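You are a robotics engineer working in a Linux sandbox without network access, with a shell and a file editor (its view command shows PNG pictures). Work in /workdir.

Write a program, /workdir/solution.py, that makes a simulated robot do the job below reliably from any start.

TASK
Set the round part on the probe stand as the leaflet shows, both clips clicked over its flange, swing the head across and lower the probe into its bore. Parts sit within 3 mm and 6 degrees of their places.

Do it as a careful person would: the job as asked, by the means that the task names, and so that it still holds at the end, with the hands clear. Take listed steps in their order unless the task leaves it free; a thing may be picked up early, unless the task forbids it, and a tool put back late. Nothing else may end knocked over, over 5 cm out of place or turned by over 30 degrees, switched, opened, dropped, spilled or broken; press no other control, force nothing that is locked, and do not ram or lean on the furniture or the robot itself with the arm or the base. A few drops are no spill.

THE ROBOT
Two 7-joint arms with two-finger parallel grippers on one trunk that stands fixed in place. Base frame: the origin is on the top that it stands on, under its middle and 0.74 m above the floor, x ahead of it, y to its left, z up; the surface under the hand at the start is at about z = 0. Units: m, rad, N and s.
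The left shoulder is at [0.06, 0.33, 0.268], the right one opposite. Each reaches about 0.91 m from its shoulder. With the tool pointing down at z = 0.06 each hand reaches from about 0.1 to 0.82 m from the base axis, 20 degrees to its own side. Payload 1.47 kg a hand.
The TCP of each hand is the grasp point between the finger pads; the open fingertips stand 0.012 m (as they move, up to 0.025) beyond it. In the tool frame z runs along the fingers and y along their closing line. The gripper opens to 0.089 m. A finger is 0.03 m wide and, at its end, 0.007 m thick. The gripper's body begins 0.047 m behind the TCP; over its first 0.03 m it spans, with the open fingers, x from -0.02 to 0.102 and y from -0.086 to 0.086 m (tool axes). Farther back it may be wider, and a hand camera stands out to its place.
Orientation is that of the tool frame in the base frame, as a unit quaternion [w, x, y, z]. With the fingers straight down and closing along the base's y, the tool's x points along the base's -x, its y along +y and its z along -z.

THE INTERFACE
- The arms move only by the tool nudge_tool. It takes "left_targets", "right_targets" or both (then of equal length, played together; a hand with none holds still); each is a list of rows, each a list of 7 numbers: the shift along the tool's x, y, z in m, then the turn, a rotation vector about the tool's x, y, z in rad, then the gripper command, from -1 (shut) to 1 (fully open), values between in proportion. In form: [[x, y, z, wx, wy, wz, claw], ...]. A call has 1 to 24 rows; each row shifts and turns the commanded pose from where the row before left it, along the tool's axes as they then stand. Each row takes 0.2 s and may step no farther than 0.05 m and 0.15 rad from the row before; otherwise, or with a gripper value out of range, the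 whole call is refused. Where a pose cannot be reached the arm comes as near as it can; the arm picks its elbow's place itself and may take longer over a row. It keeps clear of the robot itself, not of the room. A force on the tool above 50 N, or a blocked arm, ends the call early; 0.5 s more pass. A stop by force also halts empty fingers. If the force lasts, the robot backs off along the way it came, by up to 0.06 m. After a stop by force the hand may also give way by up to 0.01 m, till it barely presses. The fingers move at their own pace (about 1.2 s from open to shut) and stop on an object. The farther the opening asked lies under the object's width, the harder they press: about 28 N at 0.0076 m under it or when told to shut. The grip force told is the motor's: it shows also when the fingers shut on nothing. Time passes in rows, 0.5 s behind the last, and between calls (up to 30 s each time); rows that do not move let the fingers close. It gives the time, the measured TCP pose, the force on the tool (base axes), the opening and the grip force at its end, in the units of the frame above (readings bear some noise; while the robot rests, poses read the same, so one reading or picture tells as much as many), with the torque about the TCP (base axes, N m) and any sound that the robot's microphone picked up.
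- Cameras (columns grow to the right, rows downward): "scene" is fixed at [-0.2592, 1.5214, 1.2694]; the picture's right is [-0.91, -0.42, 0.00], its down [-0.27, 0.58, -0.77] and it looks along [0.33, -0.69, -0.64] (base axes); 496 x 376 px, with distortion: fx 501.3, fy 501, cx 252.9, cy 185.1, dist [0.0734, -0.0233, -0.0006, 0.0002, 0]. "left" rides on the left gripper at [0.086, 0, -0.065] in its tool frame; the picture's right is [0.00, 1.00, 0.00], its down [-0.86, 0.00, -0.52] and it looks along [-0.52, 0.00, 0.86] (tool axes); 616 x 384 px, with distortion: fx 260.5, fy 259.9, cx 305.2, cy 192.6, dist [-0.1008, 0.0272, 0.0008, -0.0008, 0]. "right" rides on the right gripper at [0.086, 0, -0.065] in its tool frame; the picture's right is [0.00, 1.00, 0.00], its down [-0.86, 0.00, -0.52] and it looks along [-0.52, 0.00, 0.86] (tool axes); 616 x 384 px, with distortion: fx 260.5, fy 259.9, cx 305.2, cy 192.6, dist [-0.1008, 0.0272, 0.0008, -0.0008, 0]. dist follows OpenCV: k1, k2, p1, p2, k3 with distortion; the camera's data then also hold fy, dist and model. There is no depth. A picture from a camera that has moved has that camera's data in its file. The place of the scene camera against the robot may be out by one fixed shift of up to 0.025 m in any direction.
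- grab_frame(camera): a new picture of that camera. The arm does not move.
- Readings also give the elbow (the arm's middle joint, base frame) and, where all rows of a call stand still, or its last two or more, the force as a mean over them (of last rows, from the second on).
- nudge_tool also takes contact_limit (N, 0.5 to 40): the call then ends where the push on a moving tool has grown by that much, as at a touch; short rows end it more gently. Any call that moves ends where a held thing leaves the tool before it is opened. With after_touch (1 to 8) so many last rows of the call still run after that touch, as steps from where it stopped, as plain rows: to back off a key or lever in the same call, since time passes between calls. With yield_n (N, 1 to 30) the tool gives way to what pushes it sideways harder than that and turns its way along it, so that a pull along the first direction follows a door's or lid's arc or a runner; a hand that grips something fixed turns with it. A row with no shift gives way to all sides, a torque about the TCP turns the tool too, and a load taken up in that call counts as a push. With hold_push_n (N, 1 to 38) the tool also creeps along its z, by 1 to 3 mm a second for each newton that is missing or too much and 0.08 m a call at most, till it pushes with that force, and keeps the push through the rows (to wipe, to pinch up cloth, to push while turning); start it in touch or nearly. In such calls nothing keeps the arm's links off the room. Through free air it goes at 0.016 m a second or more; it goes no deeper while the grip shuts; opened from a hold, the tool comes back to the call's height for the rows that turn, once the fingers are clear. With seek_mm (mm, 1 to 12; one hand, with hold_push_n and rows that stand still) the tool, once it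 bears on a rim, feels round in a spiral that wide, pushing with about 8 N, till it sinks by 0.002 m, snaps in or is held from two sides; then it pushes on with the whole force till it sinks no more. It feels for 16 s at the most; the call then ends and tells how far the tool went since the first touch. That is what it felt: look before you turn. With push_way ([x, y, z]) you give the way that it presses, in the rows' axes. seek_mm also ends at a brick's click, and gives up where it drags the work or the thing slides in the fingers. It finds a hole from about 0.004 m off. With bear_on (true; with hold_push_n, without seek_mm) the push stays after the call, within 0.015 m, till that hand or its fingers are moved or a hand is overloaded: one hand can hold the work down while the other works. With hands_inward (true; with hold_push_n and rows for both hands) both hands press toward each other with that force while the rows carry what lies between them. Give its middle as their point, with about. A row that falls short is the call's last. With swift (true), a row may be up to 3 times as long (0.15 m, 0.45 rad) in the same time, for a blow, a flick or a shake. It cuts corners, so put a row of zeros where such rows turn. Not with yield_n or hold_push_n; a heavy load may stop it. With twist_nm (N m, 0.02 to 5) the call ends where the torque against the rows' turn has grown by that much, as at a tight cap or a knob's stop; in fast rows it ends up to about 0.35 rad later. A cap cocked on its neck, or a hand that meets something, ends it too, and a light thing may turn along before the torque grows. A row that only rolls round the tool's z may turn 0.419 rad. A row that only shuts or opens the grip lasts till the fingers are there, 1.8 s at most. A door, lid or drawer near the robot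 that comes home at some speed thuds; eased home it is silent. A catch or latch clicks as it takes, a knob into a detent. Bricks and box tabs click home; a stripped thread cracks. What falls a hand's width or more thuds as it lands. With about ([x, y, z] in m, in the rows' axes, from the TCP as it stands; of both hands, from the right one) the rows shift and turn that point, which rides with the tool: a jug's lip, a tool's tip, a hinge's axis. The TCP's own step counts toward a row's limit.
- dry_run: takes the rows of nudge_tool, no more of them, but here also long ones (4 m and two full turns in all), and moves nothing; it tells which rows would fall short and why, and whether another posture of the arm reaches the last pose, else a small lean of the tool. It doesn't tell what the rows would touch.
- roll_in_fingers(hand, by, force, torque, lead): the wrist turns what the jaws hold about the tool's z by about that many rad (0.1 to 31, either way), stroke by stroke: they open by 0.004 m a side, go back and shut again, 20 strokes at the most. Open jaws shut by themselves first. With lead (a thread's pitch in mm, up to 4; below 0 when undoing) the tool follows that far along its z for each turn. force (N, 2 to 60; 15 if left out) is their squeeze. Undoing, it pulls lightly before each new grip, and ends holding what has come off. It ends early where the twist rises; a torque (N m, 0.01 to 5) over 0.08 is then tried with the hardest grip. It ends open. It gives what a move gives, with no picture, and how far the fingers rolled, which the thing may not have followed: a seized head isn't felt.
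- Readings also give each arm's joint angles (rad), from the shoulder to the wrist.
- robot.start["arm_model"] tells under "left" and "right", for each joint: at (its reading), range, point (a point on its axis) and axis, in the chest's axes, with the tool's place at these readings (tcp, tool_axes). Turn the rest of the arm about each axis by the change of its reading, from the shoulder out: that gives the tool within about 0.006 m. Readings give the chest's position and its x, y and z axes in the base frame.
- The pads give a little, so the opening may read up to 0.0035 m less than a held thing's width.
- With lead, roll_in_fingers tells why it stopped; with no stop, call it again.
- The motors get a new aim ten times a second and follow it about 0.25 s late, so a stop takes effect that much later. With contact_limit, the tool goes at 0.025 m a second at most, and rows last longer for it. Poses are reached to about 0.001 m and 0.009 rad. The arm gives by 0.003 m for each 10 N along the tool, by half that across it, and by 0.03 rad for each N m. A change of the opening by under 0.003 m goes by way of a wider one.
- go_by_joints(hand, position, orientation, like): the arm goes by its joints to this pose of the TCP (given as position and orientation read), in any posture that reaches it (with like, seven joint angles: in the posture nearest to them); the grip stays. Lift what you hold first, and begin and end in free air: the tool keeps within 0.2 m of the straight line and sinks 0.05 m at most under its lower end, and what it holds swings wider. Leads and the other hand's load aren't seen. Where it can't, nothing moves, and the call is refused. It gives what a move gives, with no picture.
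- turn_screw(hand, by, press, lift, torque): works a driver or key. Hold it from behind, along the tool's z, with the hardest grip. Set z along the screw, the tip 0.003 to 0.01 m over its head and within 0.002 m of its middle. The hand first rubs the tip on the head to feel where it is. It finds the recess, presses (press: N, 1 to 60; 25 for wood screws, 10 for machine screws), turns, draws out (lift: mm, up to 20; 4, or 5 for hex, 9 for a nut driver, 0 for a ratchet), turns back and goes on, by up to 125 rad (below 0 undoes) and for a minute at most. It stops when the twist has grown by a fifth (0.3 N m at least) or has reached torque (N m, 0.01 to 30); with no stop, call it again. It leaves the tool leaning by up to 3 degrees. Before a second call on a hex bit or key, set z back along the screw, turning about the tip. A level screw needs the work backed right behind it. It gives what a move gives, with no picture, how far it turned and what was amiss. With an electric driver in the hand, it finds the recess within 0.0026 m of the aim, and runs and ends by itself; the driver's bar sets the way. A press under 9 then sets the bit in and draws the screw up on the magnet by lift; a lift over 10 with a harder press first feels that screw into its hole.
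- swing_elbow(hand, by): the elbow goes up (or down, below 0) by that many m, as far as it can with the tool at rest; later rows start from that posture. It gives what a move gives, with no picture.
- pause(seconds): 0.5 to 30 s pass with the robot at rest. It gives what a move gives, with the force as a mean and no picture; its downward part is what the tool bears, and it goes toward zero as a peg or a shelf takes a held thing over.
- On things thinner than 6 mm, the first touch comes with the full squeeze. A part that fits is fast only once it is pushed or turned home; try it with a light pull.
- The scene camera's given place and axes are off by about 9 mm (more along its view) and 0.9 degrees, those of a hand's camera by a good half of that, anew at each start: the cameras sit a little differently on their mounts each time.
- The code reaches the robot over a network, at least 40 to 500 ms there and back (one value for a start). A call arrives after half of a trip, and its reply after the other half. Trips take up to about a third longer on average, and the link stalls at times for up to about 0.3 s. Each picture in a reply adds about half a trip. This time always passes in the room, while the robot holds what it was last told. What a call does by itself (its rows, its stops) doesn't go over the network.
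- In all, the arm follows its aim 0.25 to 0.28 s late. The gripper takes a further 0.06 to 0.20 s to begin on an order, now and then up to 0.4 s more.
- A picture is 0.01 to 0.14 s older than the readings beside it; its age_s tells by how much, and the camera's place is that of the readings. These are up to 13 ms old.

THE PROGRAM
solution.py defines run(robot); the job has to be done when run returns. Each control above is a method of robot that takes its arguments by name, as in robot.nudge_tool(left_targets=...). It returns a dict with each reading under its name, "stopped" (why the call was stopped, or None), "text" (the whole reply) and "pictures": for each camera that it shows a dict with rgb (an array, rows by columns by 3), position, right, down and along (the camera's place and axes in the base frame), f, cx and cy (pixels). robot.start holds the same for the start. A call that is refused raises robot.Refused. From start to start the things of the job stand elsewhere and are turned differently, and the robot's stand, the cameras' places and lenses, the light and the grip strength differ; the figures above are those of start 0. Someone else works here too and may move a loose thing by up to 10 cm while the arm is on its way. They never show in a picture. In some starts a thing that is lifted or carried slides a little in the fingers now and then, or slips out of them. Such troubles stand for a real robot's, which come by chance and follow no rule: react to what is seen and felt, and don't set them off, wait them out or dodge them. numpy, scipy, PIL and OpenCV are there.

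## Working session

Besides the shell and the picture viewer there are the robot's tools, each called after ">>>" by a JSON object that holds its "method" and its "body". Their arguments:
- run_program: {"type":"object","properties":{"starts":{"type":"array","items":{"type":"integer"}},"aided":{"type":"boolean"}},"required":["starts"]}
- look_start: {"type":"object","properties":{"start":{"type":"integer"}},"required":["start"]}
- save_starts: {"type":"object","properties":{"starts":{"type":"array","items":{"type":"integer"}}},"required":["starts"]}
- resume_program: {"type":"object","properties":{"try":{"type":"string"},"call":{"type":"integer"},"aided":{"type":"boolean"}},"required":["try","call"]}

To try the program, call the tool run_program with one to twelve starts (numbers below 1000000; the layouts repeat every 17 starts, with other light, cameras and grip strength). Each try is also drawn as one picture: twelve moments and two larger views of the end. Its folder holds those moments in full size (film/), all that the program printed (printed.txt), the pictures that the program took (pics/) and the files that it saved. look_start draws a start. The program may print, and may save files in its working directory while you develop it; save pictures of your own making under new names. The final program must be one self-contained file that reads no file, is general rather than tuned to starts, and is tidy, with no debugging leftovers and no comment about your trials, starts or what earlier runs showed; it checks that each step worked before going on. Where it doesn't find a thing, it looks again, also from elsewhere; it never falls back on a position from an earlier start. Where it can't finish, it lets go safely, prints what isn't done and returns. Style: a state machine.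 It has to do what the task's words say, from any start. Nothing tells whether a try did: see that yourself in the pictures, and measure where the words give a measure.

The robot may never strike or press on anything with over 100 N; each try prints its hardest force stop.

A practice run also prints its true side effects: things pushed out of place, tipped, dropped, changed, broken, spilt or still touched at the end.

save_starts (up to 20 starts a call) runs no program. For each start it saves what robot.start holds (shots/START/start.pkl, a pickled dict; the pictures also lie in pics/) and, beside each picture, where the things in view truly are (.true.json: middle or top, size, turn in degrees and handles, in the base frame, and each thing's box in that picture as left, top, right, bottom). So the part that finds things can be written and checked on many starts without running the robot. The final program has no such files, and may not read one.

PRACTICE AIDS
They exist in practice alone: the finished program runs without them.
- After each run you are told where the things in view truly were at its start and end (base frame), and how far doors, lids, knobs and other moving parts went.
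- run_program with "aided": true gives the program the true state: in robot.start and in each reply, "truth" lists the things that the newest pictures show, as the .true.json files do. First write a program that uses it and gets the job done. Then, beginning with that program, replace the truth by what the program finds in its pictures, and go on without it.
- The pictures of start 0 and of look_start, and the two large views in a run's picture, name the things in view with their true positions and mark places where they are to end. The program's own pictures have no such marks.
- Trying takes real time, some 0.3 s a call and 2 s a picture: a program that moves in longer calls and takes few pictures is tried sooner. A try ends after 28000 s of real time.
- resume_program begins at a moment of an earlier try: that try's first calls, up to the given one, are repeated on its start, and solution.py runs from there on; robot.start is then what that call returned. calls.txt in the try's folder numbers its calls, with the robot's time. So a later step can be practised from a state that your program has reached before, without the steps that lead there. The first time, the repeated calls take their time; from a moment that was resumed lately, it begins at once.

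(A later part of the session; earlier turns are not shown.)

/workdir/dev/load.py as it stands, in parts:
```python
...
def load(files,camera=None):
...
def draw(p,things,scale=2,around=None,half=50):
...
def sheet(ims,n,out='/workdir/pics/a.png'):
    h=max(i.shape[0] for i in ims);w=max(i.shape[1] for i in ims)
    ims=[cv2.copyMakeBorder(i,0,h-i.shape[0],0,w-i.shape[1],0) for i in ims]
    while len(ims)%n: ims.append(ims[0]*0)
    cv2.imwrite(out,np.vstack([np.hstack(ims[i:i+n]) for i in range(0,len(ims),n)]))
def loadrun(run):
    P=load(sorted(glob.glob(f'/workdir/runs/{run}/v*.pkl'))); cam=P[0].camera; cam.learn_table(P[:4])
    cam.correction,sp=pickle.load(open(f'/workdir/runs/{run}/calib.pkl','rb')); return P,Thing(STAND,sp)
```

```bash
cd /workdir && cat src/f_vision.py
```

```text
# ---------------------------------------------------------------- seeing

class Camera:
    """A hand camera: its lens, how it truly sits on its mount, and how the table looks to it."""

    def __init__(self, data):
        self.focal, self.centre = np.array([data["f"], data["fy"]]), np.array([data["cx"], data["cy"]])
        self.distortion = np.array(data["dist"])
        self.size = np.array(data["rgb"].shape[1::-1])
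        self.correction = np.eye(4)
        self.gains, self.table_green = np.ones(3), 0.055
        coarse = np.indices(self.size // 4).T * 4 + 1.5
        flat = cv2.undistortPoints(((coarse - self.centre) / self.focal).reshape(-1, 1, 2), np.eye(3), self.distortion)
        rays = np.dstack([flat.reshape(coarse.shape), np.ones(coarse.shape[:2])])
        self.rays = rays / length(rays)[..., None]

    def project(self, points):
        """Pixels of points in the camera's own axes."""
        depth = np.maximum(points[..., 2], 1e-3)
        x, y = (points[..., 0] / depth).clip(-3, 3), (points[..., 1] / depth).clip(-3, 3)
        k1, k2, p1, p2, k3 = self.distortion
        square = x * x + y * y
        scale = np.where(points[..., 2] > 1e-3, 1 + square * (k1 + square * (k2 + square * k3)), 1e3)
        bent = [x * scale + 2 * p1 * x * y + p2 * (square + 2 * x * x),
                y * scale + 2 * p2 * x * y + p1 * (square + 2 * y * y)]
        return np.stack(bent, -1) * self.focal + self.centre

    def learn_table(self, pictures):
        """Take the greenest of the common colours for the table, and balance the colours on it."""
        rgb = np.vstack([cv2.GaussianBlur(p.rgb, (0, 0), 1.5)[::3, ::3].reshape(-1, 3) for p in pictures])
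        red, green, blue = np.log(rgb[(rgb.min(1) > 40) & (rgb.max(1) < 245)]).T
        tint = np.stack([green - (red + blue) / 2, red - blue], 1)
        counts, greens, warmths = np.histogram2d(*tint.T, (np.arange(-0.2, 0.3, 0.004), np.arange(-0.6, 0.6, 0.008)))
        counts = ndimage.gaussian_filter(counts, 2)
        peaks = np.argwhere((counts == ndimage.maximum_filter(counts, 7)) & (counts > 0.25 * counts.max()))
        peak = np.array([greens[peaks[-1, 0]], warmths[peaks[-1, 1]]])
        greenness, warmth = np.median(tint[(np.abs(tint - peak) < (0.02, 0.05)).all(1)], 0)
        self.gains = np.exp([-warmth / 2, -greenness, warmth / 2]).astype(np.float32)
        self.table_green = float(np.clip(greenness - np.median(tint[tint[:, 0] < greenness - 0.03, 0]), 0.04, 0.08))


class Picture:
    """A picture with the camera's place; what the robot's own spheres cover counts as unseen."""

    def __init__(self, camera, data, blockers):
        self.camera, self.rgb = camera, data["rgb"].astype(np.float32)
        self.stated = shift(data["position"])
        self.stated[:3, :3] = Rotation.from_matrix(np.stack([data["right"], data["down"], data["along"]], 1)).as_matrix()
        centres = apply(inverse(self.pose), blockers[:, :3])
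        tangents = np.sqrt(np.maximum(np.square(centres).sum(1) - np.square(blockers[:, 3] + 2 * MM), 1e-6))
        self.open = ~(camera.rays @ centres.T > tangents).any(2)
        self.open[[0, -1]] = self.open[:, [0, -1]] = False

    @property
    def pose(self):
        return self.stated @ self.camera.correction

    @property
    def eye(self):
        return self.pose[:3, 3]

    def project(self, points):
        return self.camera.project(apply(inverse(self.pose), points))

    def shows(self, pixels):
        column, row = np.moveaxis((pixels.clip(0, self.camera.size - 1) / 4).astype(int), -1, 0)
        return self.open[row, column]

    @cached_property
    def channels(self):
        """Brightness (1 on the table), greenness (0 on grey things, 1 on the table), warmth and redness."""
        rgb = cv2.GaussianBlur(self.rgb, (0, 0), 0.6) * self.camera.gains
        red, green, blue = np.moveaxis(rgb, -1, 0)
        bright = (red + green + blue) / 3 + 3
        greenness = cv2.GaussianBlur(green - (red + blue) / 2, (0, 0), 1.0) / self.camera.table_green + bright
        is_table = (np.abs(greenness / bright - 1) < 0.4) & (np.abs(red - blue) < 0.06 * bright) & (bright > 50)
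        level = np.percentile(bright[is_table], 60) if is_table.mean() > 0.02 else np.float32(125)
        return bright / level, greenness / level, ((red + green) / 2 - blue) / level, (red - green) / level

    @cached_property
    def colours(self):
        """For each colour, how surely each pixel shows it (0 to 1)."""
        bright, green, warm, red = self.channels
        green, warm, red = green / bright, warm / (bright + 0.1), red / (bright + 0.1)
        plain = ramp(np.abs(warm), 0.3, 0.15)
        table = ramp(green, 0.3, 0.7) * ramp(np.abs(warm), 0.2, 0.1) * ramp(bright, 0.3, 0.45) * ramp(bright, 1.6, 1.4)
        grey = plain * ramp(green, 0.8, 0.4)
        dark = ramp(bright, 0.95, 0.65) * (1 - table) * plain
        maps = {"table": table, "other": 1 - table, "dark": dark, "light": ramp(bright, 0.4, 0.8),
                "pale": grey * ramp(bright, 0.6, 1.0), "slate": grey * ramp(warm, 0.02, -0.03) * ramp(bright, 0.4, 0.6),
                "glass": ramp(green, 0.4, 1.2) * plain,
                "pit": ramp(bright / cv2.medianBlur(cv2.blur(bright, (15, 15)), 3), 0.95, 0.6),
                "brass": ramp(warm, 0.12, 0.5) * ramp(red - 0.7 * warm, 0.12, 0),
                "red": ramp(red, 0.12, 0.55) * ramp(red - warm, -0.1, 0.1)}
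        shown = np.kron(self.open, np.ones((4, 4), bool))
        return {name: np.where(shown, image, 0.3).astype(np.float16) for name, image in maps.items()}

    def colour_at(self, colour, points):
        pixels = (self.project(points) + 0.5).clip(0, self.camera.size - 1).astype(int)
        return self.colours[colour][pixels[..., 1], pixels[..., 0]].astype(np.float32)

    @cached_property
    def contrasts(self):
        """For each colour, an image that drops at the edge of a patch of that colour."""
        bright, green, warm, red = self.channels
        return {"brass": warm, "red": red, "steel": -0.4 * green, "pale": bright - 0.3 * green,
                "light": bright, "dark": -bright}

    def outline(self, kind, pose):
        """Points along the thing's silhouette and marks: colour, points in its frame, pixels, outward normals, size."""
        pieces = [piece for piece in kind.shape.pieces if piece.colour]
        marks = [m for m in kind.marks if apply(inverse(pose), self.eye)[2] > m.heights[0]]
        hulls = []
        for piece in pieces + marks:
            pixels = self.project(apply(pose, piece.vertices))
            order = cv2.convexHull(pixels.astype(np.float32), returnPoints=False).ravel()
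            sides = np.roll(pixels[order], -1, 0) - pixels[order]
            hulls.append((piece, order, pixels[order], sides[:, ::-1] * [1, -1] / (length(sides)[:, None] + 1e-9)))
        for index, (piece, order, corners, normals) in enumerate(hulls):
            run = np.concatenate([[0], np.cumsum(length(np.roll(corners, -1, 0) - corners))])
            if not 8 < run[-1] < 3000:
                continue
            where = np.interp(np.linspace(0, run[-1], int(np.clip(run[-1] / 2.5, 12, 70)), endpoint=False),
                              run, np.arange(len(run)))
            side, part = where.astype(int), (where % 1)[:, None]
            points = piece.vertices[order[side]] * (1 - part) + piece.vertices[np.roll(order, -1)[side]] * part
            pixels = self.project(apply(pose, points))
            keep = self.shows(pixels)
            for other, _, other_corners, other_normals in hulls[:len(pieces) * (index < len(pieces))]:
                if other is not piece:
                    beyond = (pixels + 1.5 * normals[side])[:, None] - other_corners
                    keep &= (beyond * other_normals).sum(-1).max(1) > 0.5
            if keep.any():
                yield piece.colour, points[keep], pixels[keep], normals[side][keep], run[-1] / np.pi

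    def edges(self, kind, pose, reach):
        """Outline points, their normals, the pixels where edges show within reach, and whether one does."""
        offsets = np.arange(-reach - 1.25, reach + 1.3, 0.5)
        found = [(np.zeros((0, 3)), np.zeros((0, 2)), np.zeros((0, 2)), np.zeros(0, bool))]
        for colour, points, pixels, normals, size in self.outline(kind, pose):
            if reach > 3 and size < 2 * reach:
                continue
            across = (pixels[:, None] + offsets[:, None] * normals[:, None]).astype(np.float32)
            profile = cv2.remap(self.contrasts[colour], across, None, cv2.INTER_CUBIC)
            drop, at = profile[:, :-3] - profile[:, 3:], offsets[:-3] + 0.75
            best = (drop / (1 + 0.5 * (at / reach) ** 2))[:, 1:-1].argmax(1) + 1
            before, top, after = (drop[np.arange(len(drop)), best + k] for k in (-1, 0, 1))
            bend = np.minimum(before + after - 2 * top, -1e-6)
            offset = at[best] + 0.25 * ((before - after) / bend).clip(-2, 2)
            found.append((points, normals, pixels + offset[:, None] * normals, (top > 0.045) & (np.abs(offset) < reach)))
        return [np.concatenate(column) for column in zip(*found)]

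    def support(self, kind, pose, within=1.0):
        """The share of the thing's outline along which the picture shows an edge."""
        points, normals, seen, shown = self.edges(kind, pose, 2.5)
        off = ((self.project(apply(pose, points)) - seen) * normals).sum(1)
        return (shown / (1 + (off / within) ** 4)).sum() / max(len(points), 25)


def likeness(samples, poses, pictures):
    """How well the colours fit (0 to 1), for each picture and pose."""
    return np.array([np.mean([picture.colour_at(colour, apply(poses, points)).mean(-1)
                              for colour, points in samples.items()], 0) for picture in pictures])


def agreed_likeness(samples, poses, pictures):
    """The likeness in the three pictures that fit best, as the others may have something in the way.

    Bare table seen where the thing's main colour should be counts against it in any picture.
    """
    scores = likeness(samples, poses, pictures)
    bare = likeness({"table": next(iter(samples.values()))}, poses, pictures)
    return np.sort(scores, 0)[-3:].mean(0) + 0.01 * scores.mean(0) - 0.4 * bare.max(0)


def looseness(kind):
    """How far a first guess of a pose may be off, along and about each of the thing's axes."""
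    lean = 8 * DEG if kind.waist else 0.05 * DEG
    return np.array([4 * MM, 4 * MM, 4 * MM if kind.waist else 1 * MM, lean, lean, 0 if kind.is_round else 8 * DEG])


def fit(kind, pose, pictures, reaches=(3, 2, 1.5), play=None, calibrate=False):
    """Move a pose until its outline lies on the pictures' edges; the camera's mount may be fitted along."""
    camera = pictures[0].camera
    play = np.concatenate([looseness(kind) if play is None else play, np.repeat([4 * MM, 0.5 * DEG], 3) * calibrate])
    about, trials = shift(0, 0, kind.anchor), np.vstack([np.zeros(12), np.diag(play) * 0.01])
    for reach in reaches:
        rows = []
        for picture in pictures:
            points, normals, seen, shown = picture.edges(kind, pose, reach)
            views = inverse(picture.pose @ motion(trials[:, 6:])) @ pose @ about @ motion(trials[:, :6]) @ inverse(about)
            rows.append(((camera.project(apply(views, points[shown])) - seen[shown]) * normals[shown]).sum(-1))
        off = np.hstack(rows)
        slopes, step = (off[1:] - off[0]) / 0.01, np.zeros(12)
        for scale in reach * np.array([1, 0.7, 0.5, 0.35, 0.3, 0.3]):
            weighted = slopes / (1 + ((off[0] + step @ slopes) / scale) ** 2)
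            step = -np.linalg.solve(weighted @ slopes.T + 2 * np.eye(12), weighted @ off[0])
        pose = pose @ about @ motion((step * play)[:6]) @ inverse(about)
        camera.correction = camera.correction @ motion((step * play)[6:])
    return pose


def likely_spots(kind, pictures, centre, radius):
    """Places within a circle where the pictures hint at a thing of this kind, the likeliest first."""
    pace = np.clip(kind.shape.reach / 9, 4 * MM, 9 * MM)
    span = np.arange(-radius, radius, pace)
    heights = np.arange(0.007, 0.08, 0.007) if kind.anchor else [0.0]
    spots = np.stack(np.meshgrid(centre[0] + span, centre[1] + span, heights), -1).reshape(-1, 3)
    spots = spots[length(spots[:, :2] - centre[:2]) < radius]
    scores = agreed_likeness(kind.hint, shift(spots), pictures)
    spots = spots[np.argsort(-scores)[:(scores > 0.45).sum()]]
    while len(spots):
        yield spots[0]
        spots = spots[length(spots - spots[0]) > 0.7 * kind.shape.reach]


def guesses(kind, spot, pictures, random):
    """A few different poses near a spot whose colours fit well."""
    count = 2500 if kind.anchor else 40 if kind.is_round else 800
    poses = shift(spot + random.normal(size=(count, 3)) * 2 * MM * [1, 1, kind.anchor > 0])
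    if kind.anchor:
        poses[:, :3, :3] = Rotation.random(count, random).as_matrix()
    else:
        poses = poses @ turn(2, random.uniform(-np.pi, np.pi, count))
    about = shift(0, 0, kind.anchor)
    corners = kind.shape.vertices[::4]

    def merit(anchored):
        own = anchored.reshape(-1, 4, 4) @ inverse(about)
        sunk = ramp(apply(own, corners)[..., 2].min(1), -2 * MM, -12 * MM)
        return (agreed_likeness(kind.samples, own, pictures) - sunk).reshape(anchored.shape[:-2])

    poses = poses[np.argsort(-merit(poses))[:10]]
    play = looseness(kind) * (np.array([0.6, 0.6, 0.6, 2, 2, 2]) if kind.anchor else np.array([1, 1, 0, 0, 0, 1]))
    for scale in np.geomspace(1, 0.15, 10):
        steps = random.normal(size=(len(poses), 30, 6)) * play * scale * (np.arange(30) > 0)[:, None]
        tried = poses[:, None] @ motion(steps)
        poses = tried[np.arange(len(poses)), merit(tried).argmax(1)]
    poses = poses[np.argsort(-merit(poses))]
    if kind.anchor and kind.is_round:
        poses = np.stack([poses, poses @ turn(0, np.pi) @ shift(0, 0, 5 * MM)], 1).reshape(-1, 4, 4)
    axes, chosen = slice(2, 3) if kind.is_round else slice(0, 3), []
    for pose in poses:
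        if all(np.abs(pose[:3, axes] - other[:3, axes]).max() > 0.5 for other in chosen):
            chosen.append(pose)
    return [pose @ inverse(about) for pose in chosen[:3]]


def find(kind, pictures, centre, radius, most=1):
    """Up to so many things of a kind within a circle, the one that fits the pictures best first."""
    random, found = np.random.default_rng(0), []
    for spot in itertools.islice(likely_spots(kind, pictures, centre, radius), 2 * most + 3):
        for pose in guesses(kind, spot, pictures, random):
            scores = likeness(kind.samples, pose[None], pictures)[:, 0]
            views = [pictures[k] for k in np.argsort(-scores)[:4] if scores[k] > max(0.55, 0.75 * scores.max())]
            if len(views) >= 2:
                pose = fit(kind, pose, views)
                support = np.sort([view.support(kind, pose) for view in views])[-3:].mean()
                found.append(Thing(kind, pose, support * agreed_likeness(kind.samples, pose[None], pictures)[0]))
    things = []
    for thing in sorted(found, key=lambda t: -t.quality):
        if thing.quality > 0.25 and not any(thing.overlaps(other) for other in things):
            things.append(thing)
    return things[:most]
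```

```bash
cd /workdir && cat dev/hook.py dev/collect2.py dev/load.py dev/truths.py
```

```text
# ---- development hook
import pickle,time
np.set_printoptions(precision=3,suppress=True,linewidth=190)
def describe(t):
    R=t.pose[:3,:3]; return f"{t.kind.name} q{t.quality:.2f} mid {(t.middle*1e3).round(1)} tilt {np.arccos(R[2,2].clip(-1,1))/DEG:.1f} axis {heading(R[:,2])/DEG:.0f} x {heading(R[:,0])/DEG:.0f}/{np.arcsin(R[2,0].clip(-1,1))/DEG:.0f}"
class Proxy:
    def __init__(s,robot):
        s._r=robot; s.start=robot.start; s.state=robot.start; s.n=0; s.calls=0; s.log=open('log.txt','w'); s.truth=robot.start.get('truth')
    def __getattr__(s,name):
        f=getattr(s._r,name)
        if name=='Refused': return f
        def call(**kw):
            r=f(**kw); s.calls+=1
            if name=='grab_frame':
                p=dict(r['pictures'][kw['camera']]); p['rgb']=cv2.imencode('.png',p['rgb'][:,:,::-1])[1]; s.truth=r.get('truth')
                pickle.dump(dict(pic=p,state={k:v for k,v in s.state.items() if k not in('pictures','truth')},truth=r.get('truth')),open(f'v{s.n:03d}.pkl','wb')); print(f'{s.calls} PIC v{s.n:03d}',file=s.log); s.n+=1
            elif 'left_position' in r:
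                s.state=r; notes=[l for l in r['text'].split('\n') if l and not l.startswith(('t:','left_','right_','chest','left joints','right joints'))]
                if name=='go_by_joints' and kw['hand']=='left':
                    dq=np.abs(np.array(kw['like'])-r['left_joint angles']).max(); notes.append(np.round(r['left_joint angles'],1))
                    if dq>0.2: notes+=['POSTURE',np.round(kw['like'],1)]
                rows=kw.get('left_targets'); what=name if rows is None else f"nudge{len(rows)} {(np.sum(rows,0)[:3]*1e3).round(1)} c{rows[-1][6]:.2f} "+str({k:(np.round(v,2).tolist()) for k,v in kw.items() if k!='left_targets'} or '')
                print(s.calls,f"t{r['t']}",what,'->',(np.array(r['left_position'])*1e3).round(1),'F',r['left_contact_force'],'gap',round(r['left_finger_gap']*1e3,1),r['left_gripper_force'],r['stopped'] or '',*notes,file=s.log)
            s.log.flush(); return r
        return call
    def note(s,*a): print('#',*a,file=s.log); s.log.flush()

def run(robot):
    robot=Proxy(robot); t0=time.time()
    left,right=Arm(robot,'left'),Arm(robot,'right')
    for a in (right,left): a.slide(shift(0,0,0.38-a.pose[2,3])@a.pose,pace=0.045)
    T=shift(0.25,-0.62,0.4)@turn(2,1.5)@turn(1,np.pi)
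    Q=right.kinematics.postures(T); right.jump(Q[(np.abs(Q-right.joints).sum(1)*0.1-3*right.kinematics.frames(Q)[:,2,2,3]).argmin()])
    w=World(left.kinematics.base); p=Pilot(left,w); L=Lookout(robot,p); P=[]
    for x,y in ((0.14,0.72),(0.25,0.48),(0.16,0.12),(0.4,0.2)):
        P.append(L.look(np.array([[x,y,0.3]]),0.14,lean=0,yaw=0))
    L.camera.learn_table(P)
    st=find(STAND,P,np.array([.25,.4,0]),0.5)[0]; head=Thing(HEAD,st.pose@COLUMN); w.things+=[st,head]; w.update_clutter(P)
    robot.note(describe(st))
    stage=apply(st.pose,rings((45,42,6)))
    C=L.look_round(stage,4,0.19)
    st.pose=fit(STAND,st.pose,C,(14,8),calibrate=True)
    G=C+[q for q in P if likeness(STAND.samples,st.pose[None],[q])[0,0]>0.6]
    st.pose=fit(STAND,st.pose,G,(5,3,2,1.5,1.5),calibrate=True); head.pose=st.pose@COLUMN
    print(st.pose[:3,3]*1e3,heading(st.pose[:3,0])/DEG,difference(np.eye(4),L.camera.correction)*1e3,[round(float(q.support(STAND,st.pose)),2) for q in G])
    pickle.dump((L.camera.correction,st.pose),open('calib.pkl','wb'))
    w.clutter=Clutter(); w.update_clutter(P+C)
    S=[L.look(apply(st.pose,lattice([80,150],[100,160],[10])),0.28,lean=45*DEG),L.look(apply(st.pose,lattice([80,170],[-90,-200],[10])),0.3,lean=20*DEG)]
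    A=P+C+S; found=[]
    for kind,n in((HOLDER,1),(GLASS,1),(PART,1),(PIN,3),(CLIP,2)):
        F=find(kind,A,apply(st.pose,[0,-.08,0]),0.36,n); found+=F
        for x in F: robot.note(describe(x))
    print('found',len(found))
    w.things+=found; w.update_clutter(S); np.save('heights.npy',w.clutter.heights)
    for x in found[1:]:
        try: V=L.look_round(apply(x.pose,x.kind.shape.core[::3]),3,0.16,without=[x])
        except Setback as e: print(describe(x),e); continue
        F=find(x.kind,V,x.middle,0.03,1)
        robot.note('close',robot.n-3,describe(F[0]) if F else 'lost '+describe(x))
    print('real',round(time.time()-t0),'cpu',round(time.process_time()))
import glob,pickle,time,sys
for _f in sorted(glob.glob('/workdir/src/*.py')): exec(compile(open(_f).read(),_f,'exec'))
np.set_printoptions(precision=3,suppress=True,linewidth=190)
S0=_S=pickle.load(open('/workdir/shots/0/start.pkl','rb'))
KIN=Kinematics(_S['arm_model']['left'],_S['chest position'])
def load(files,camera=None):
    out=[]
    for f in files:
        d=pickle.load(open(f,"rb"))
        if d["pic"]["rgb"].ndim<3: d["pic"]["rgb"]=cv2.imdecode(d["pic"]["rgb"],1)[:,:,::-1].copy()
        st=d['state']; camera=camera or Camera(d['pic'])
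        T=shift(st['left_position']); T[:3,:3]=Rotation.from_quat(np.roll(st['left_orientation'],-1)).as_matrix()
        fs=finger_spheres(st['left_finger_gap']); c,r=KIN.link_spheres(KIN.frames(np.array(st['left_joint angles'])))
        p=Picture(camera,d['pic'],np.vstack([np.c_[apply(T,fs[:,:3]),fs[:,3]],np.c_[c[0],r]])); p.name=f.split('/')[-1][:-4]; p.tool=T; p.truth=d.get('truth'); p.state=st; out.append(p)
    return out
def describe(t):
    R=t.pose[:3,:3]; return f"{t.kind.name} q{t.quality:.2f} mid {(t.middle*1e3).round(1)} tilt {np.arccos(R[2,2].clip(-1,1))/DEG:.1f} axis {heading(R[:,2])/DEG:.0f} x {heading(R[:,0])/DEG:.0f}/{np.arcsin(R[2,0].clip(-1,1))/DEG:.0f}"
def draw(p,things,scale=2,around=None,half=50):
    im=cv2.resize(p.rgb[:,:,::-1].astype(np.uint8),None,fx=scale,fy=scale,interpolation=cv2.INTER_CUBIC)
    for t in things:
        pts,n,seen,ok=p.edges(t.kind,t.pose,2.5)
        for uv,o in zip(p.project(apply(t.pose,pts)),ok): cv2.circle(im,tuple(((uv+.5)*scale*16-8).astype(int).tolist()),12,(255,255,0) if o else (255,0,255),-1,cv2.LINE_AA,4)
    if around is not None:
        c=((p.project(around).clip(-999,1999)+.5)*scale).astype(int); h=half*scale
        im=cv2.getRectSubPix(im,(2*h,2*h),(float(c[0]),float(c[1])))
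    return im
def sheet(ims,n,out='/workdir/pics/a.png'):
    h=max(i.shape[0] for i in ims);w=max(i.shape[1] for i in ims)
    ims=[cv2.copyMakeBorder(i,0,h-i.shape[0],0,w-i.shape[1],0) for i in ims]
    while len(ims)%n: ims.append(ims[0]*0)
    cv2.imwrite(out,np.vstack([np.hstack(ims[i:i+n]) for i in range(0,len(ims),n)]))
def loadrun(run):
    P=load(sorted(glob.glob(f'/workdir/runs/{run}/v*.pkl'))); cam=P[0].camera; cam.learn_table(P[:4])
    cam.correction,sp=pickle.load(open(f'/workdir/runs/{run}/calib.pkl','rb')); return P,Thing(STAND,sp)
import json,glob
def truth(s):
    seen={}
    for f in sorted(glob.glob(f'/workdir/shots/{s}/pics/*.true.json')):
        for t in json.load(open(f))['things']:
            seen[(t['name'],tuple(t.get('centre',t.get('top',[]))))]=t
    return list(seen.values())
if __name__=='__main__':
    for s in range(17):
        T=truth(s); print('start',s)
        for t in T:
            if t['name'] in('glass insert','round part','centring pin','stage clip','pin holder','swivel column','small probe head'):
                print('   ',t['name'],t['centre'],t.get('yaw'),t.get('tilt'))
```

```bash
cd /workdir && python dev/truths.py | sed 's/centring //; s/stage //' | tr -s ' ' | awk '/^start/{printf "\n%s:", $0; next}{printf " |%s", $0}' | cut -c1-520; echo; ls start0/pics pics | head -60; cat shots/4/pics/000_scene.true.json | head -c 2500
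```

```text
start 0: | glass insert [0.332, 0.675, 0.007] 53.0 0 | round part [0.126, 0.548, 0.012] -125.0 0 | pin [0.351, 0.215, 0.019] -169.0 0 | pin [0.081, 0.405, 0.019] -157.0 0 | pin [0.16, 0.37, 0.006] -149.0 90 | clip [0.198, 0.33, 0.007] -29.0 87 | clip [0.348, 0.356, 0.007] -23.0 87
start 1: | glass insert [0.248, 0.472, 0.007] -74.0 0 | round part [0.412, 0.451, 0.012] 124.0 0 | pin [0.135, 0.239, 0.019] 46.0 0 | pin [0.434, 0.239, 0.019] -155.0 0 | pin [0.364, 0.024, 0.019] -148.0 0 | clip [0.167, 0.078, 0.007] 103.0 87 | clip [0.134, 0.111, 0.007] -176.0 87 | small probe head [0.37, 0.4, 0.2] None None | swivel column [0.386, 0.318, 0.118] None None | pin holder [0.229, 0.129, 0.01] -60.0 0
start 2: | glass insert [0.136, 0.204, 0.007] -99.0 0 | round part [0.36, 0.503, 0.012] 99.0 0 | pin [0.169, 0.31, 0.019] 12.0 0 | pin [0.387, 0.225, 0.019] -104.0 0 | pin [0.365, 0.064, 0.019] -96.0 0 | clip [0.172, 0.401, 0.007] 133.0 87 | clip [0.401, 0.148, 0.007] -169.0 87
start 3: | glass insert [0.204, 0.534, 0.007] -24.0 0 | round part [0.109, 0.432, 0.012] -171.0 0 | pin [0.175, 0.312, 0.019] -8.0 0 | pin [0.386, 0.234, 0.019] -78.0 0 | pin [0.312, 0.126, 0.019] -60.0 0 | clip [0.175, 0.244, 0.007] 59.0 87
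start 4: | glass insert [0.092, 0.66, 0.007] 59.0 0 | round part [0.118, 0.519, 0.012] -26.0 0 | pin [0.285, 0.243, 0.019] 30.0 0 | pin [0.232, 0.607, 0.019] -133.0 0 | pin [0.343, 0.246, 0.019] 81.0 0 | clip [0.166, 0.419, 0.007] 115.0 87 | clip [0.408, 0.371, 0.007] -109.0 87
start 5: | glass insert [0.112, 0.231, 0.007] 2.0 0 | round part [0.357, 0.496, 0.012] -131.0 0 | pin [0.417, 0.164, 0.019] -115.0 0 | pin [0.163, 0.271, 0.019] 70.0 0 | pin [0.097, 0.116, 0.019] -163.0 0 | clip [0.361, 0.089, 0.007] -101.0 87 | clip [0.162, 0.159, 0.007] 26.0 87
start 6: | glass insert [0.172, 0.484, 0.007] 33.0 0 | round part [0.354, 0.5, 0.012] 59.0 0 | pin [0.28, 0.265, 0.019] -64.0 0 | pin [0.314, 0.045, 0.019] 74.0 0 | pin [0.38, 0.193, 0.019] -103.0 0 | clip [0.067, 0.25, 0.01] -113.0 51 | clip [0.393, 0.267, 0.007] 23.0 87 | small probe head [0.37, 0.45, 0.2] None None | swivel column [0.386, 0.368, 0.118] None None
start 7: | glass insert [0.11, 0.639, 0.007] 137.0 0 | round part [0.358, 0.684, 0.012] -108.0 0 | pin [0.147, 0.54, 0.019] -163.0 0 | pin [0.259, 0.383, 0.019] -41.0 0 | pin [0.189, 0.395, 0.019] -2.0 0 | clip [0.075, 0.556, 0.007] 39.0 87 | clip [0.274, 0.266, 0.007] -178.0 87
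start 8: | glass insert [0.379, 0.482, 0.007] 31.0 0 | round part [0.168, 0.769, 0.012] -67.0 0 | pin [0.238, 0.523, 0.012] -69.0 60 | pin [0.309, 0.311, 0.019] 180.0 0 | pin [0.272, 0.348, 0.006] 166.0 90 | clip [0.244, 0.33, 0.007] -178.0 87 | clip [0.154, 0.651, 0.007] -67.0 87 | small probe head [0.37, 0.7, 0.2] None None
start 9: | glass insert [0.332, 0.699, 0.007] 154.0 0 | round part [0.118, 0.499, 0.012] 167.0 0 | pin [0.24, 0.425, 0.019] 40.0 0 | pin [0.193, 0.333, 0.019] -72.0 0 | pin [0.389, 0.38, 0.019] 106.0 0 | clip [0.403, 0.42, 0.007] 63.0 87 | clip [0.197, 0.257, 0.007] -84.0 87
start 10: | glass insert [0.318, 0.694, 0.007] -121.0 0 | round part [0.152, 0.658, 0.012] 5.0 0 | pin [0.252, 0.266, 0.006] -8.0 90 | pin [0.146, 0.481, 0.019] 25.0 0 | pin [0.32, 0.235, 0.019] 79.0 0 | clip [0.373, 0.256, 0.007] 52.0 87 | clip [0.205, 0.387, 0.007] 177.0 87
start 11: | glass insert [0.147, 0.66, 0.007] 18.0 0 | round part [0.346, 0.694, 0.012] 96.0 0 | pin [0.381, 0.381, 0.019] 86.0 0 | pin [0.173, 0.583, 0.019] -131.0 0 | pin [0.124, 0.575, 0.019] -129.0 0 | clip [0.247, 0.618, 0.007] 30.0 87 | clip [0.232, 0.192, 0.007] 66.0 87
start 12: | glass insert [0.219, 0.529, 0.007] 157.0 0 | round part [0.077, 0.488, 0.012] -31.0 0 | pin [0.237, 0.14, 0.019] 132.0 0 | pin [0.141, 0.211, 0.019] -44.0 0 | pin [0.477, 0.352, 0.019] 106.0 0 | clip [0.145, 0.457, 0.01] -26.0 51 | clip [0.187, 0.274, 0.007] -176.0 87
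start 13: | glass insert [0.348, 0.656, 0.007] 74.0 0 | round part [0.406, 0.361, 0.012] 32.0 0 | pin [0.205, 0.207, 0.006] 5.0 90 | pin [0.197, 0.25, 0.006] 163.0 90 | pin [0.16, 0.486, 0.019] 88.0 0 | clip [0.325, 0.248, 0.007] 110.0 87 | clip [0.24, 0.615, 0.007] 47.0 87
start 14: | glass insert [0.2, 0.463, 0.007] 4.0 0 | round part [0.389, 0.182, 0.012] 174.0 0 | pin [0.259, 0.228, 0.019] -23.0 0 | pin [0.096, 0.436, 0.019] -71.0 0 | pin [0.214, 0.001, 0.019] 47.0 0 | clip [0.148, 0.231, 0.007] -82.0 87 | clip [0.376, 0.107, 0.007] -74.0 87
start 15: | glass insert [0.219, 0.657, 0.007] -125.0 0 | round part [0.389, 0.646, 0.012] -152.0 0 | pin [0.188, 0.336, 0.019] 114.0 0 | pin [0.144, 0.461, 0.019] -27.0 0 | pin [0.442, 0.219, 0.019] -34.0 0 | clip [0.148, 0.593, 0.016] 46.0 87 | clip [0.356, 0.317, 0.007] 79.0 87
start 16: | glass insert [0.117, 0.551, 0.007] 21.0 0 | round part [0.089, 0.443, 0.012] -172.0 0 | pin [0.057, 0.227, 0.019] 154.0 0 | pin [0.157, 0.272, 0.019] -171.0 0 | pin [0.295, 0.153, 0.019] 86.0 0 | clip [0.397, 0.31, 0.007] -157.0 87 | clip [0.242, 0.132, 0.007] -110.0 87

pics:
a.png
b.png
m.png
m_left.png
m_left2.png
m_scene.png
s0_left.png
s0_right.png
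s0_scene.png

start0/pics:
000_left.json
000_left.png
000_right.json
000_right.png
000_scene.json
000_scene.png
{"time_s": 0.0, "things": [{"name": "glass insert", "centre": [0.092, 0.66, 0.007], "size": [0.052, 0.052, 0.014], "yaw": 59.0, "tilt": 0, "foot_top_z": [0.0, 0.014], "box": [248, 283, 264, 300]}, {"name": "round part", "centre": [0.118, 0.519, 0.012], "size": [0.058, 0.058, 0.024], "yaw": -26.0, "tilt": 0, "foot_top_z": [0.0, 0.024], "box": [259, 245, 277, 262]}, {"name": "centring pin", "centre": [0.285, 0.243, 0.019], "size": [0.012, 0.012, 0.037], "yaw": 30.0, "tilt": 0, "foot_top_z": [0.0, 0.037]}, {"name": "centring pin", "centre": [0.232, 0.607, 0.019], "size": [0.012, 0.012, 0.037], "yaw": -133.0, "tilt": 0, "foot_top_z": [0.0, 0.037], "box": [223, 254, 227, 262]}, {"name": "centring pin", "centre": [0.343, 0.246, 0.019], "size": [0.012, 0.012, 0.037], "yaw": 81.0, "tilt": 0, "foot_top_z": [0.0, 0.037]}, {"name": "stage clip", "centre": [0.166, 0.419, 0.007], "size": [0.016, 0.035, 0.048], "yaw": 115.0, "tilt": 87, "foot_top_z": [-0.003, 0.017]}, {"name": "stage clip", "centre": [0.408, 0.371, 0.007], "size": [0.016, 0.035, 0.048], "yaw": -109.0, "tilt": 87, "foot_top_z": [-0.003, 0.017], "box": [209, 186, 222, 195]}, {"name": "leaflet", "centre": [0.623, -0.115, 0.133], "size": [0.42, 0.193, 0.265], "yaw": -90.0, "tilt": 0, "foot_top_z": [0.0, 0.265], "box": [183, 16, 268, 133]}, {"name": "blue mandrel", "centre": [0.058, 0.75, 0.025], "size": [0.028, 0.028, 0.033], "yaw": 90.0, "tilt": 0, "foot_top_z": [0.008, 0.041], "box": [248, 313, 258, 322]}, {"name": "blue mandrel", "centre": [0.112, 0.75, 0.025], "size": [0.028, 0.028, 0.033], "yaw": 90.0, "tilt": 0, "foot_top_z": [0.008, 0.041], "box": [233, 304, 242, 314]}, {"name": "clear window ring", "centre":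 [0.436, 0.071, 0.004], "size": [0.117, 0.117, 0.008], "yaw": 90.0, "tilt": 0, "foot_top_z": [0.0, 0.008], "box": [230, 125, 259, 147]}, {"name": "blue mandrel", "centre": [0.058, 0.804, 0.025], "size": [0.028, 0.028, 0.033], "yaw": 90.0, "tilt": 0, "foot_top_z": [0.008, 0.041], "box": [240, 328, 250, 338]}, {"name": "datum ball", "centre": [0.166, 0.75, 0.031], "size": [0.014, 0.014, 0.046], "yaw": 90.0, "tilt": 0, "foot_top_z": [0.008, 0.054], "box": [219, 296, 224, 304]}, {"name": "blue mandrel", "centre": [0.112, 0.804, 0.025], "size": [0.028, 0.028, 0.033], "yaw": 90.0, "tilt": 0, "foot_top_z": [0.008, 0.041], "box": [224, 320, 234, 330]}, {"name": "datum ball", "centre": [0.166, 0.804, 0.031], "size": [0.014, 0.014, 0.046], "yaw": 90.0, "tilt": 0, "foot_top_z": [0.008, 0.054], "box": [210, 
```

View /workdir/runs/012_start4/film.png

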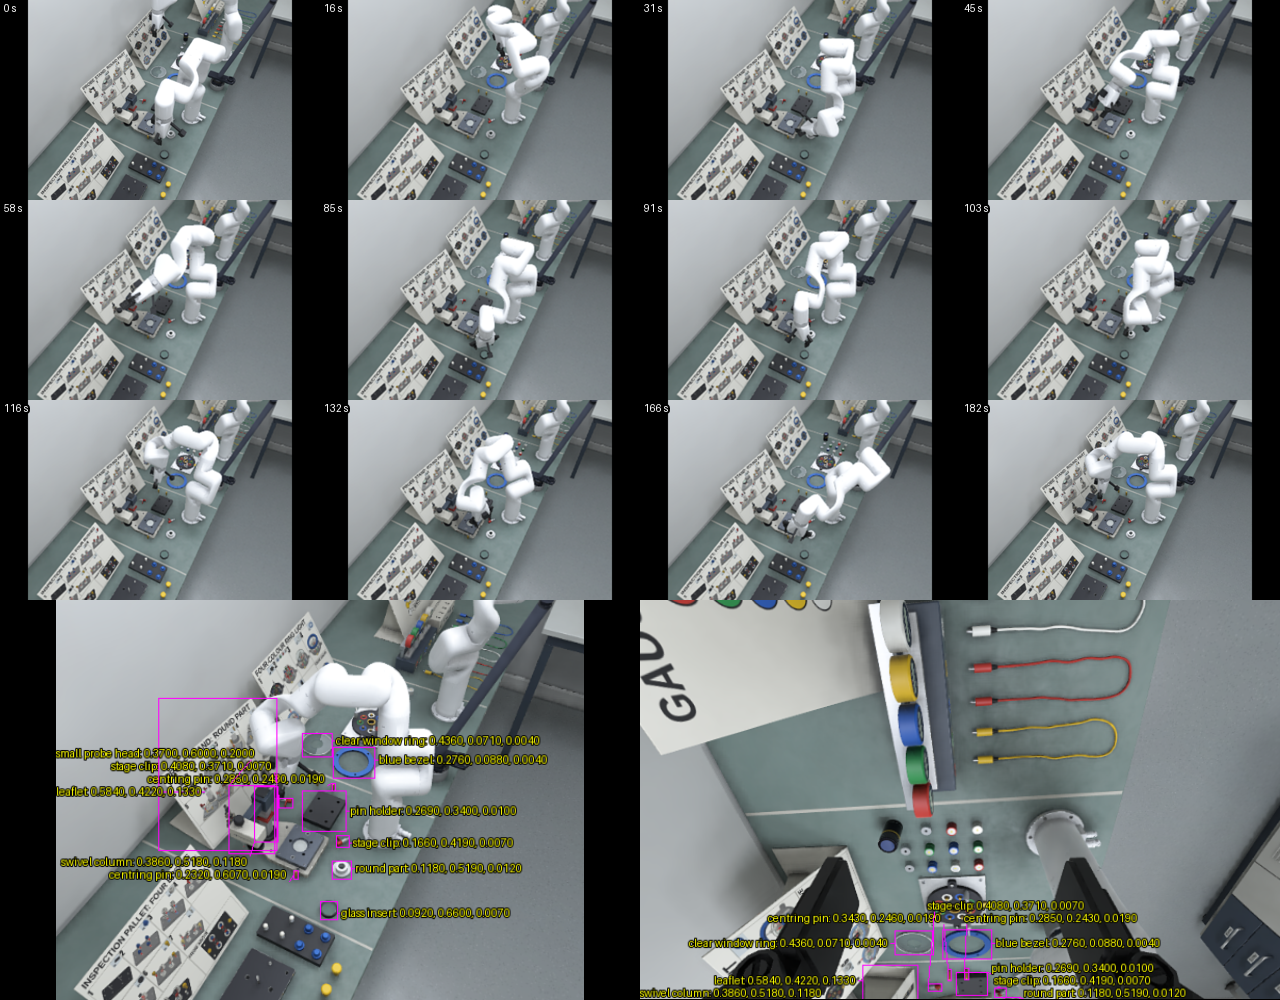

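```bash
cd /workdir && ls runs runs/003_start0 | head -70; cat > t.py <<'E'
exec(open('dev/load.py').read())
P,st=loadrun('012_start4')
sheet([draw(p,[],1) for p in P[4:8]]+[draw(p,[],1) for p in P[8:10]],2)
E
python t.py
```

```text
runs:
002_start0
003_start0
004_start0
005_start0
006_start0
007_start1
008_start1
009_start8
010_start0
011_start1
011_start12
011_start5
011_start8
012_start13
012_start4
012_start6
012_start8
013_start8
014_start8

runs/003_start0:
calls.txt
clip.pkl
clip.png
clip2.pkl
clip2.png
clip3.pkl
clip3.png
clip4.pkl
clip4.png
clip5.pkl
clip5.png
film
film.png
head.pkl
head.png
l00.pkl
l00.png
l01.pkl
l01.png
l02.pkl
l02.png
l03.pkl
l03.png
l10.pkl
l10.png
l11.pkl
l11.png
part.pkl
part.png
pics
pin.pkl
pin.png
printed.txt
solution.py
stage0.pkl
stage0.png
stage1.pkl
stage1.png
```

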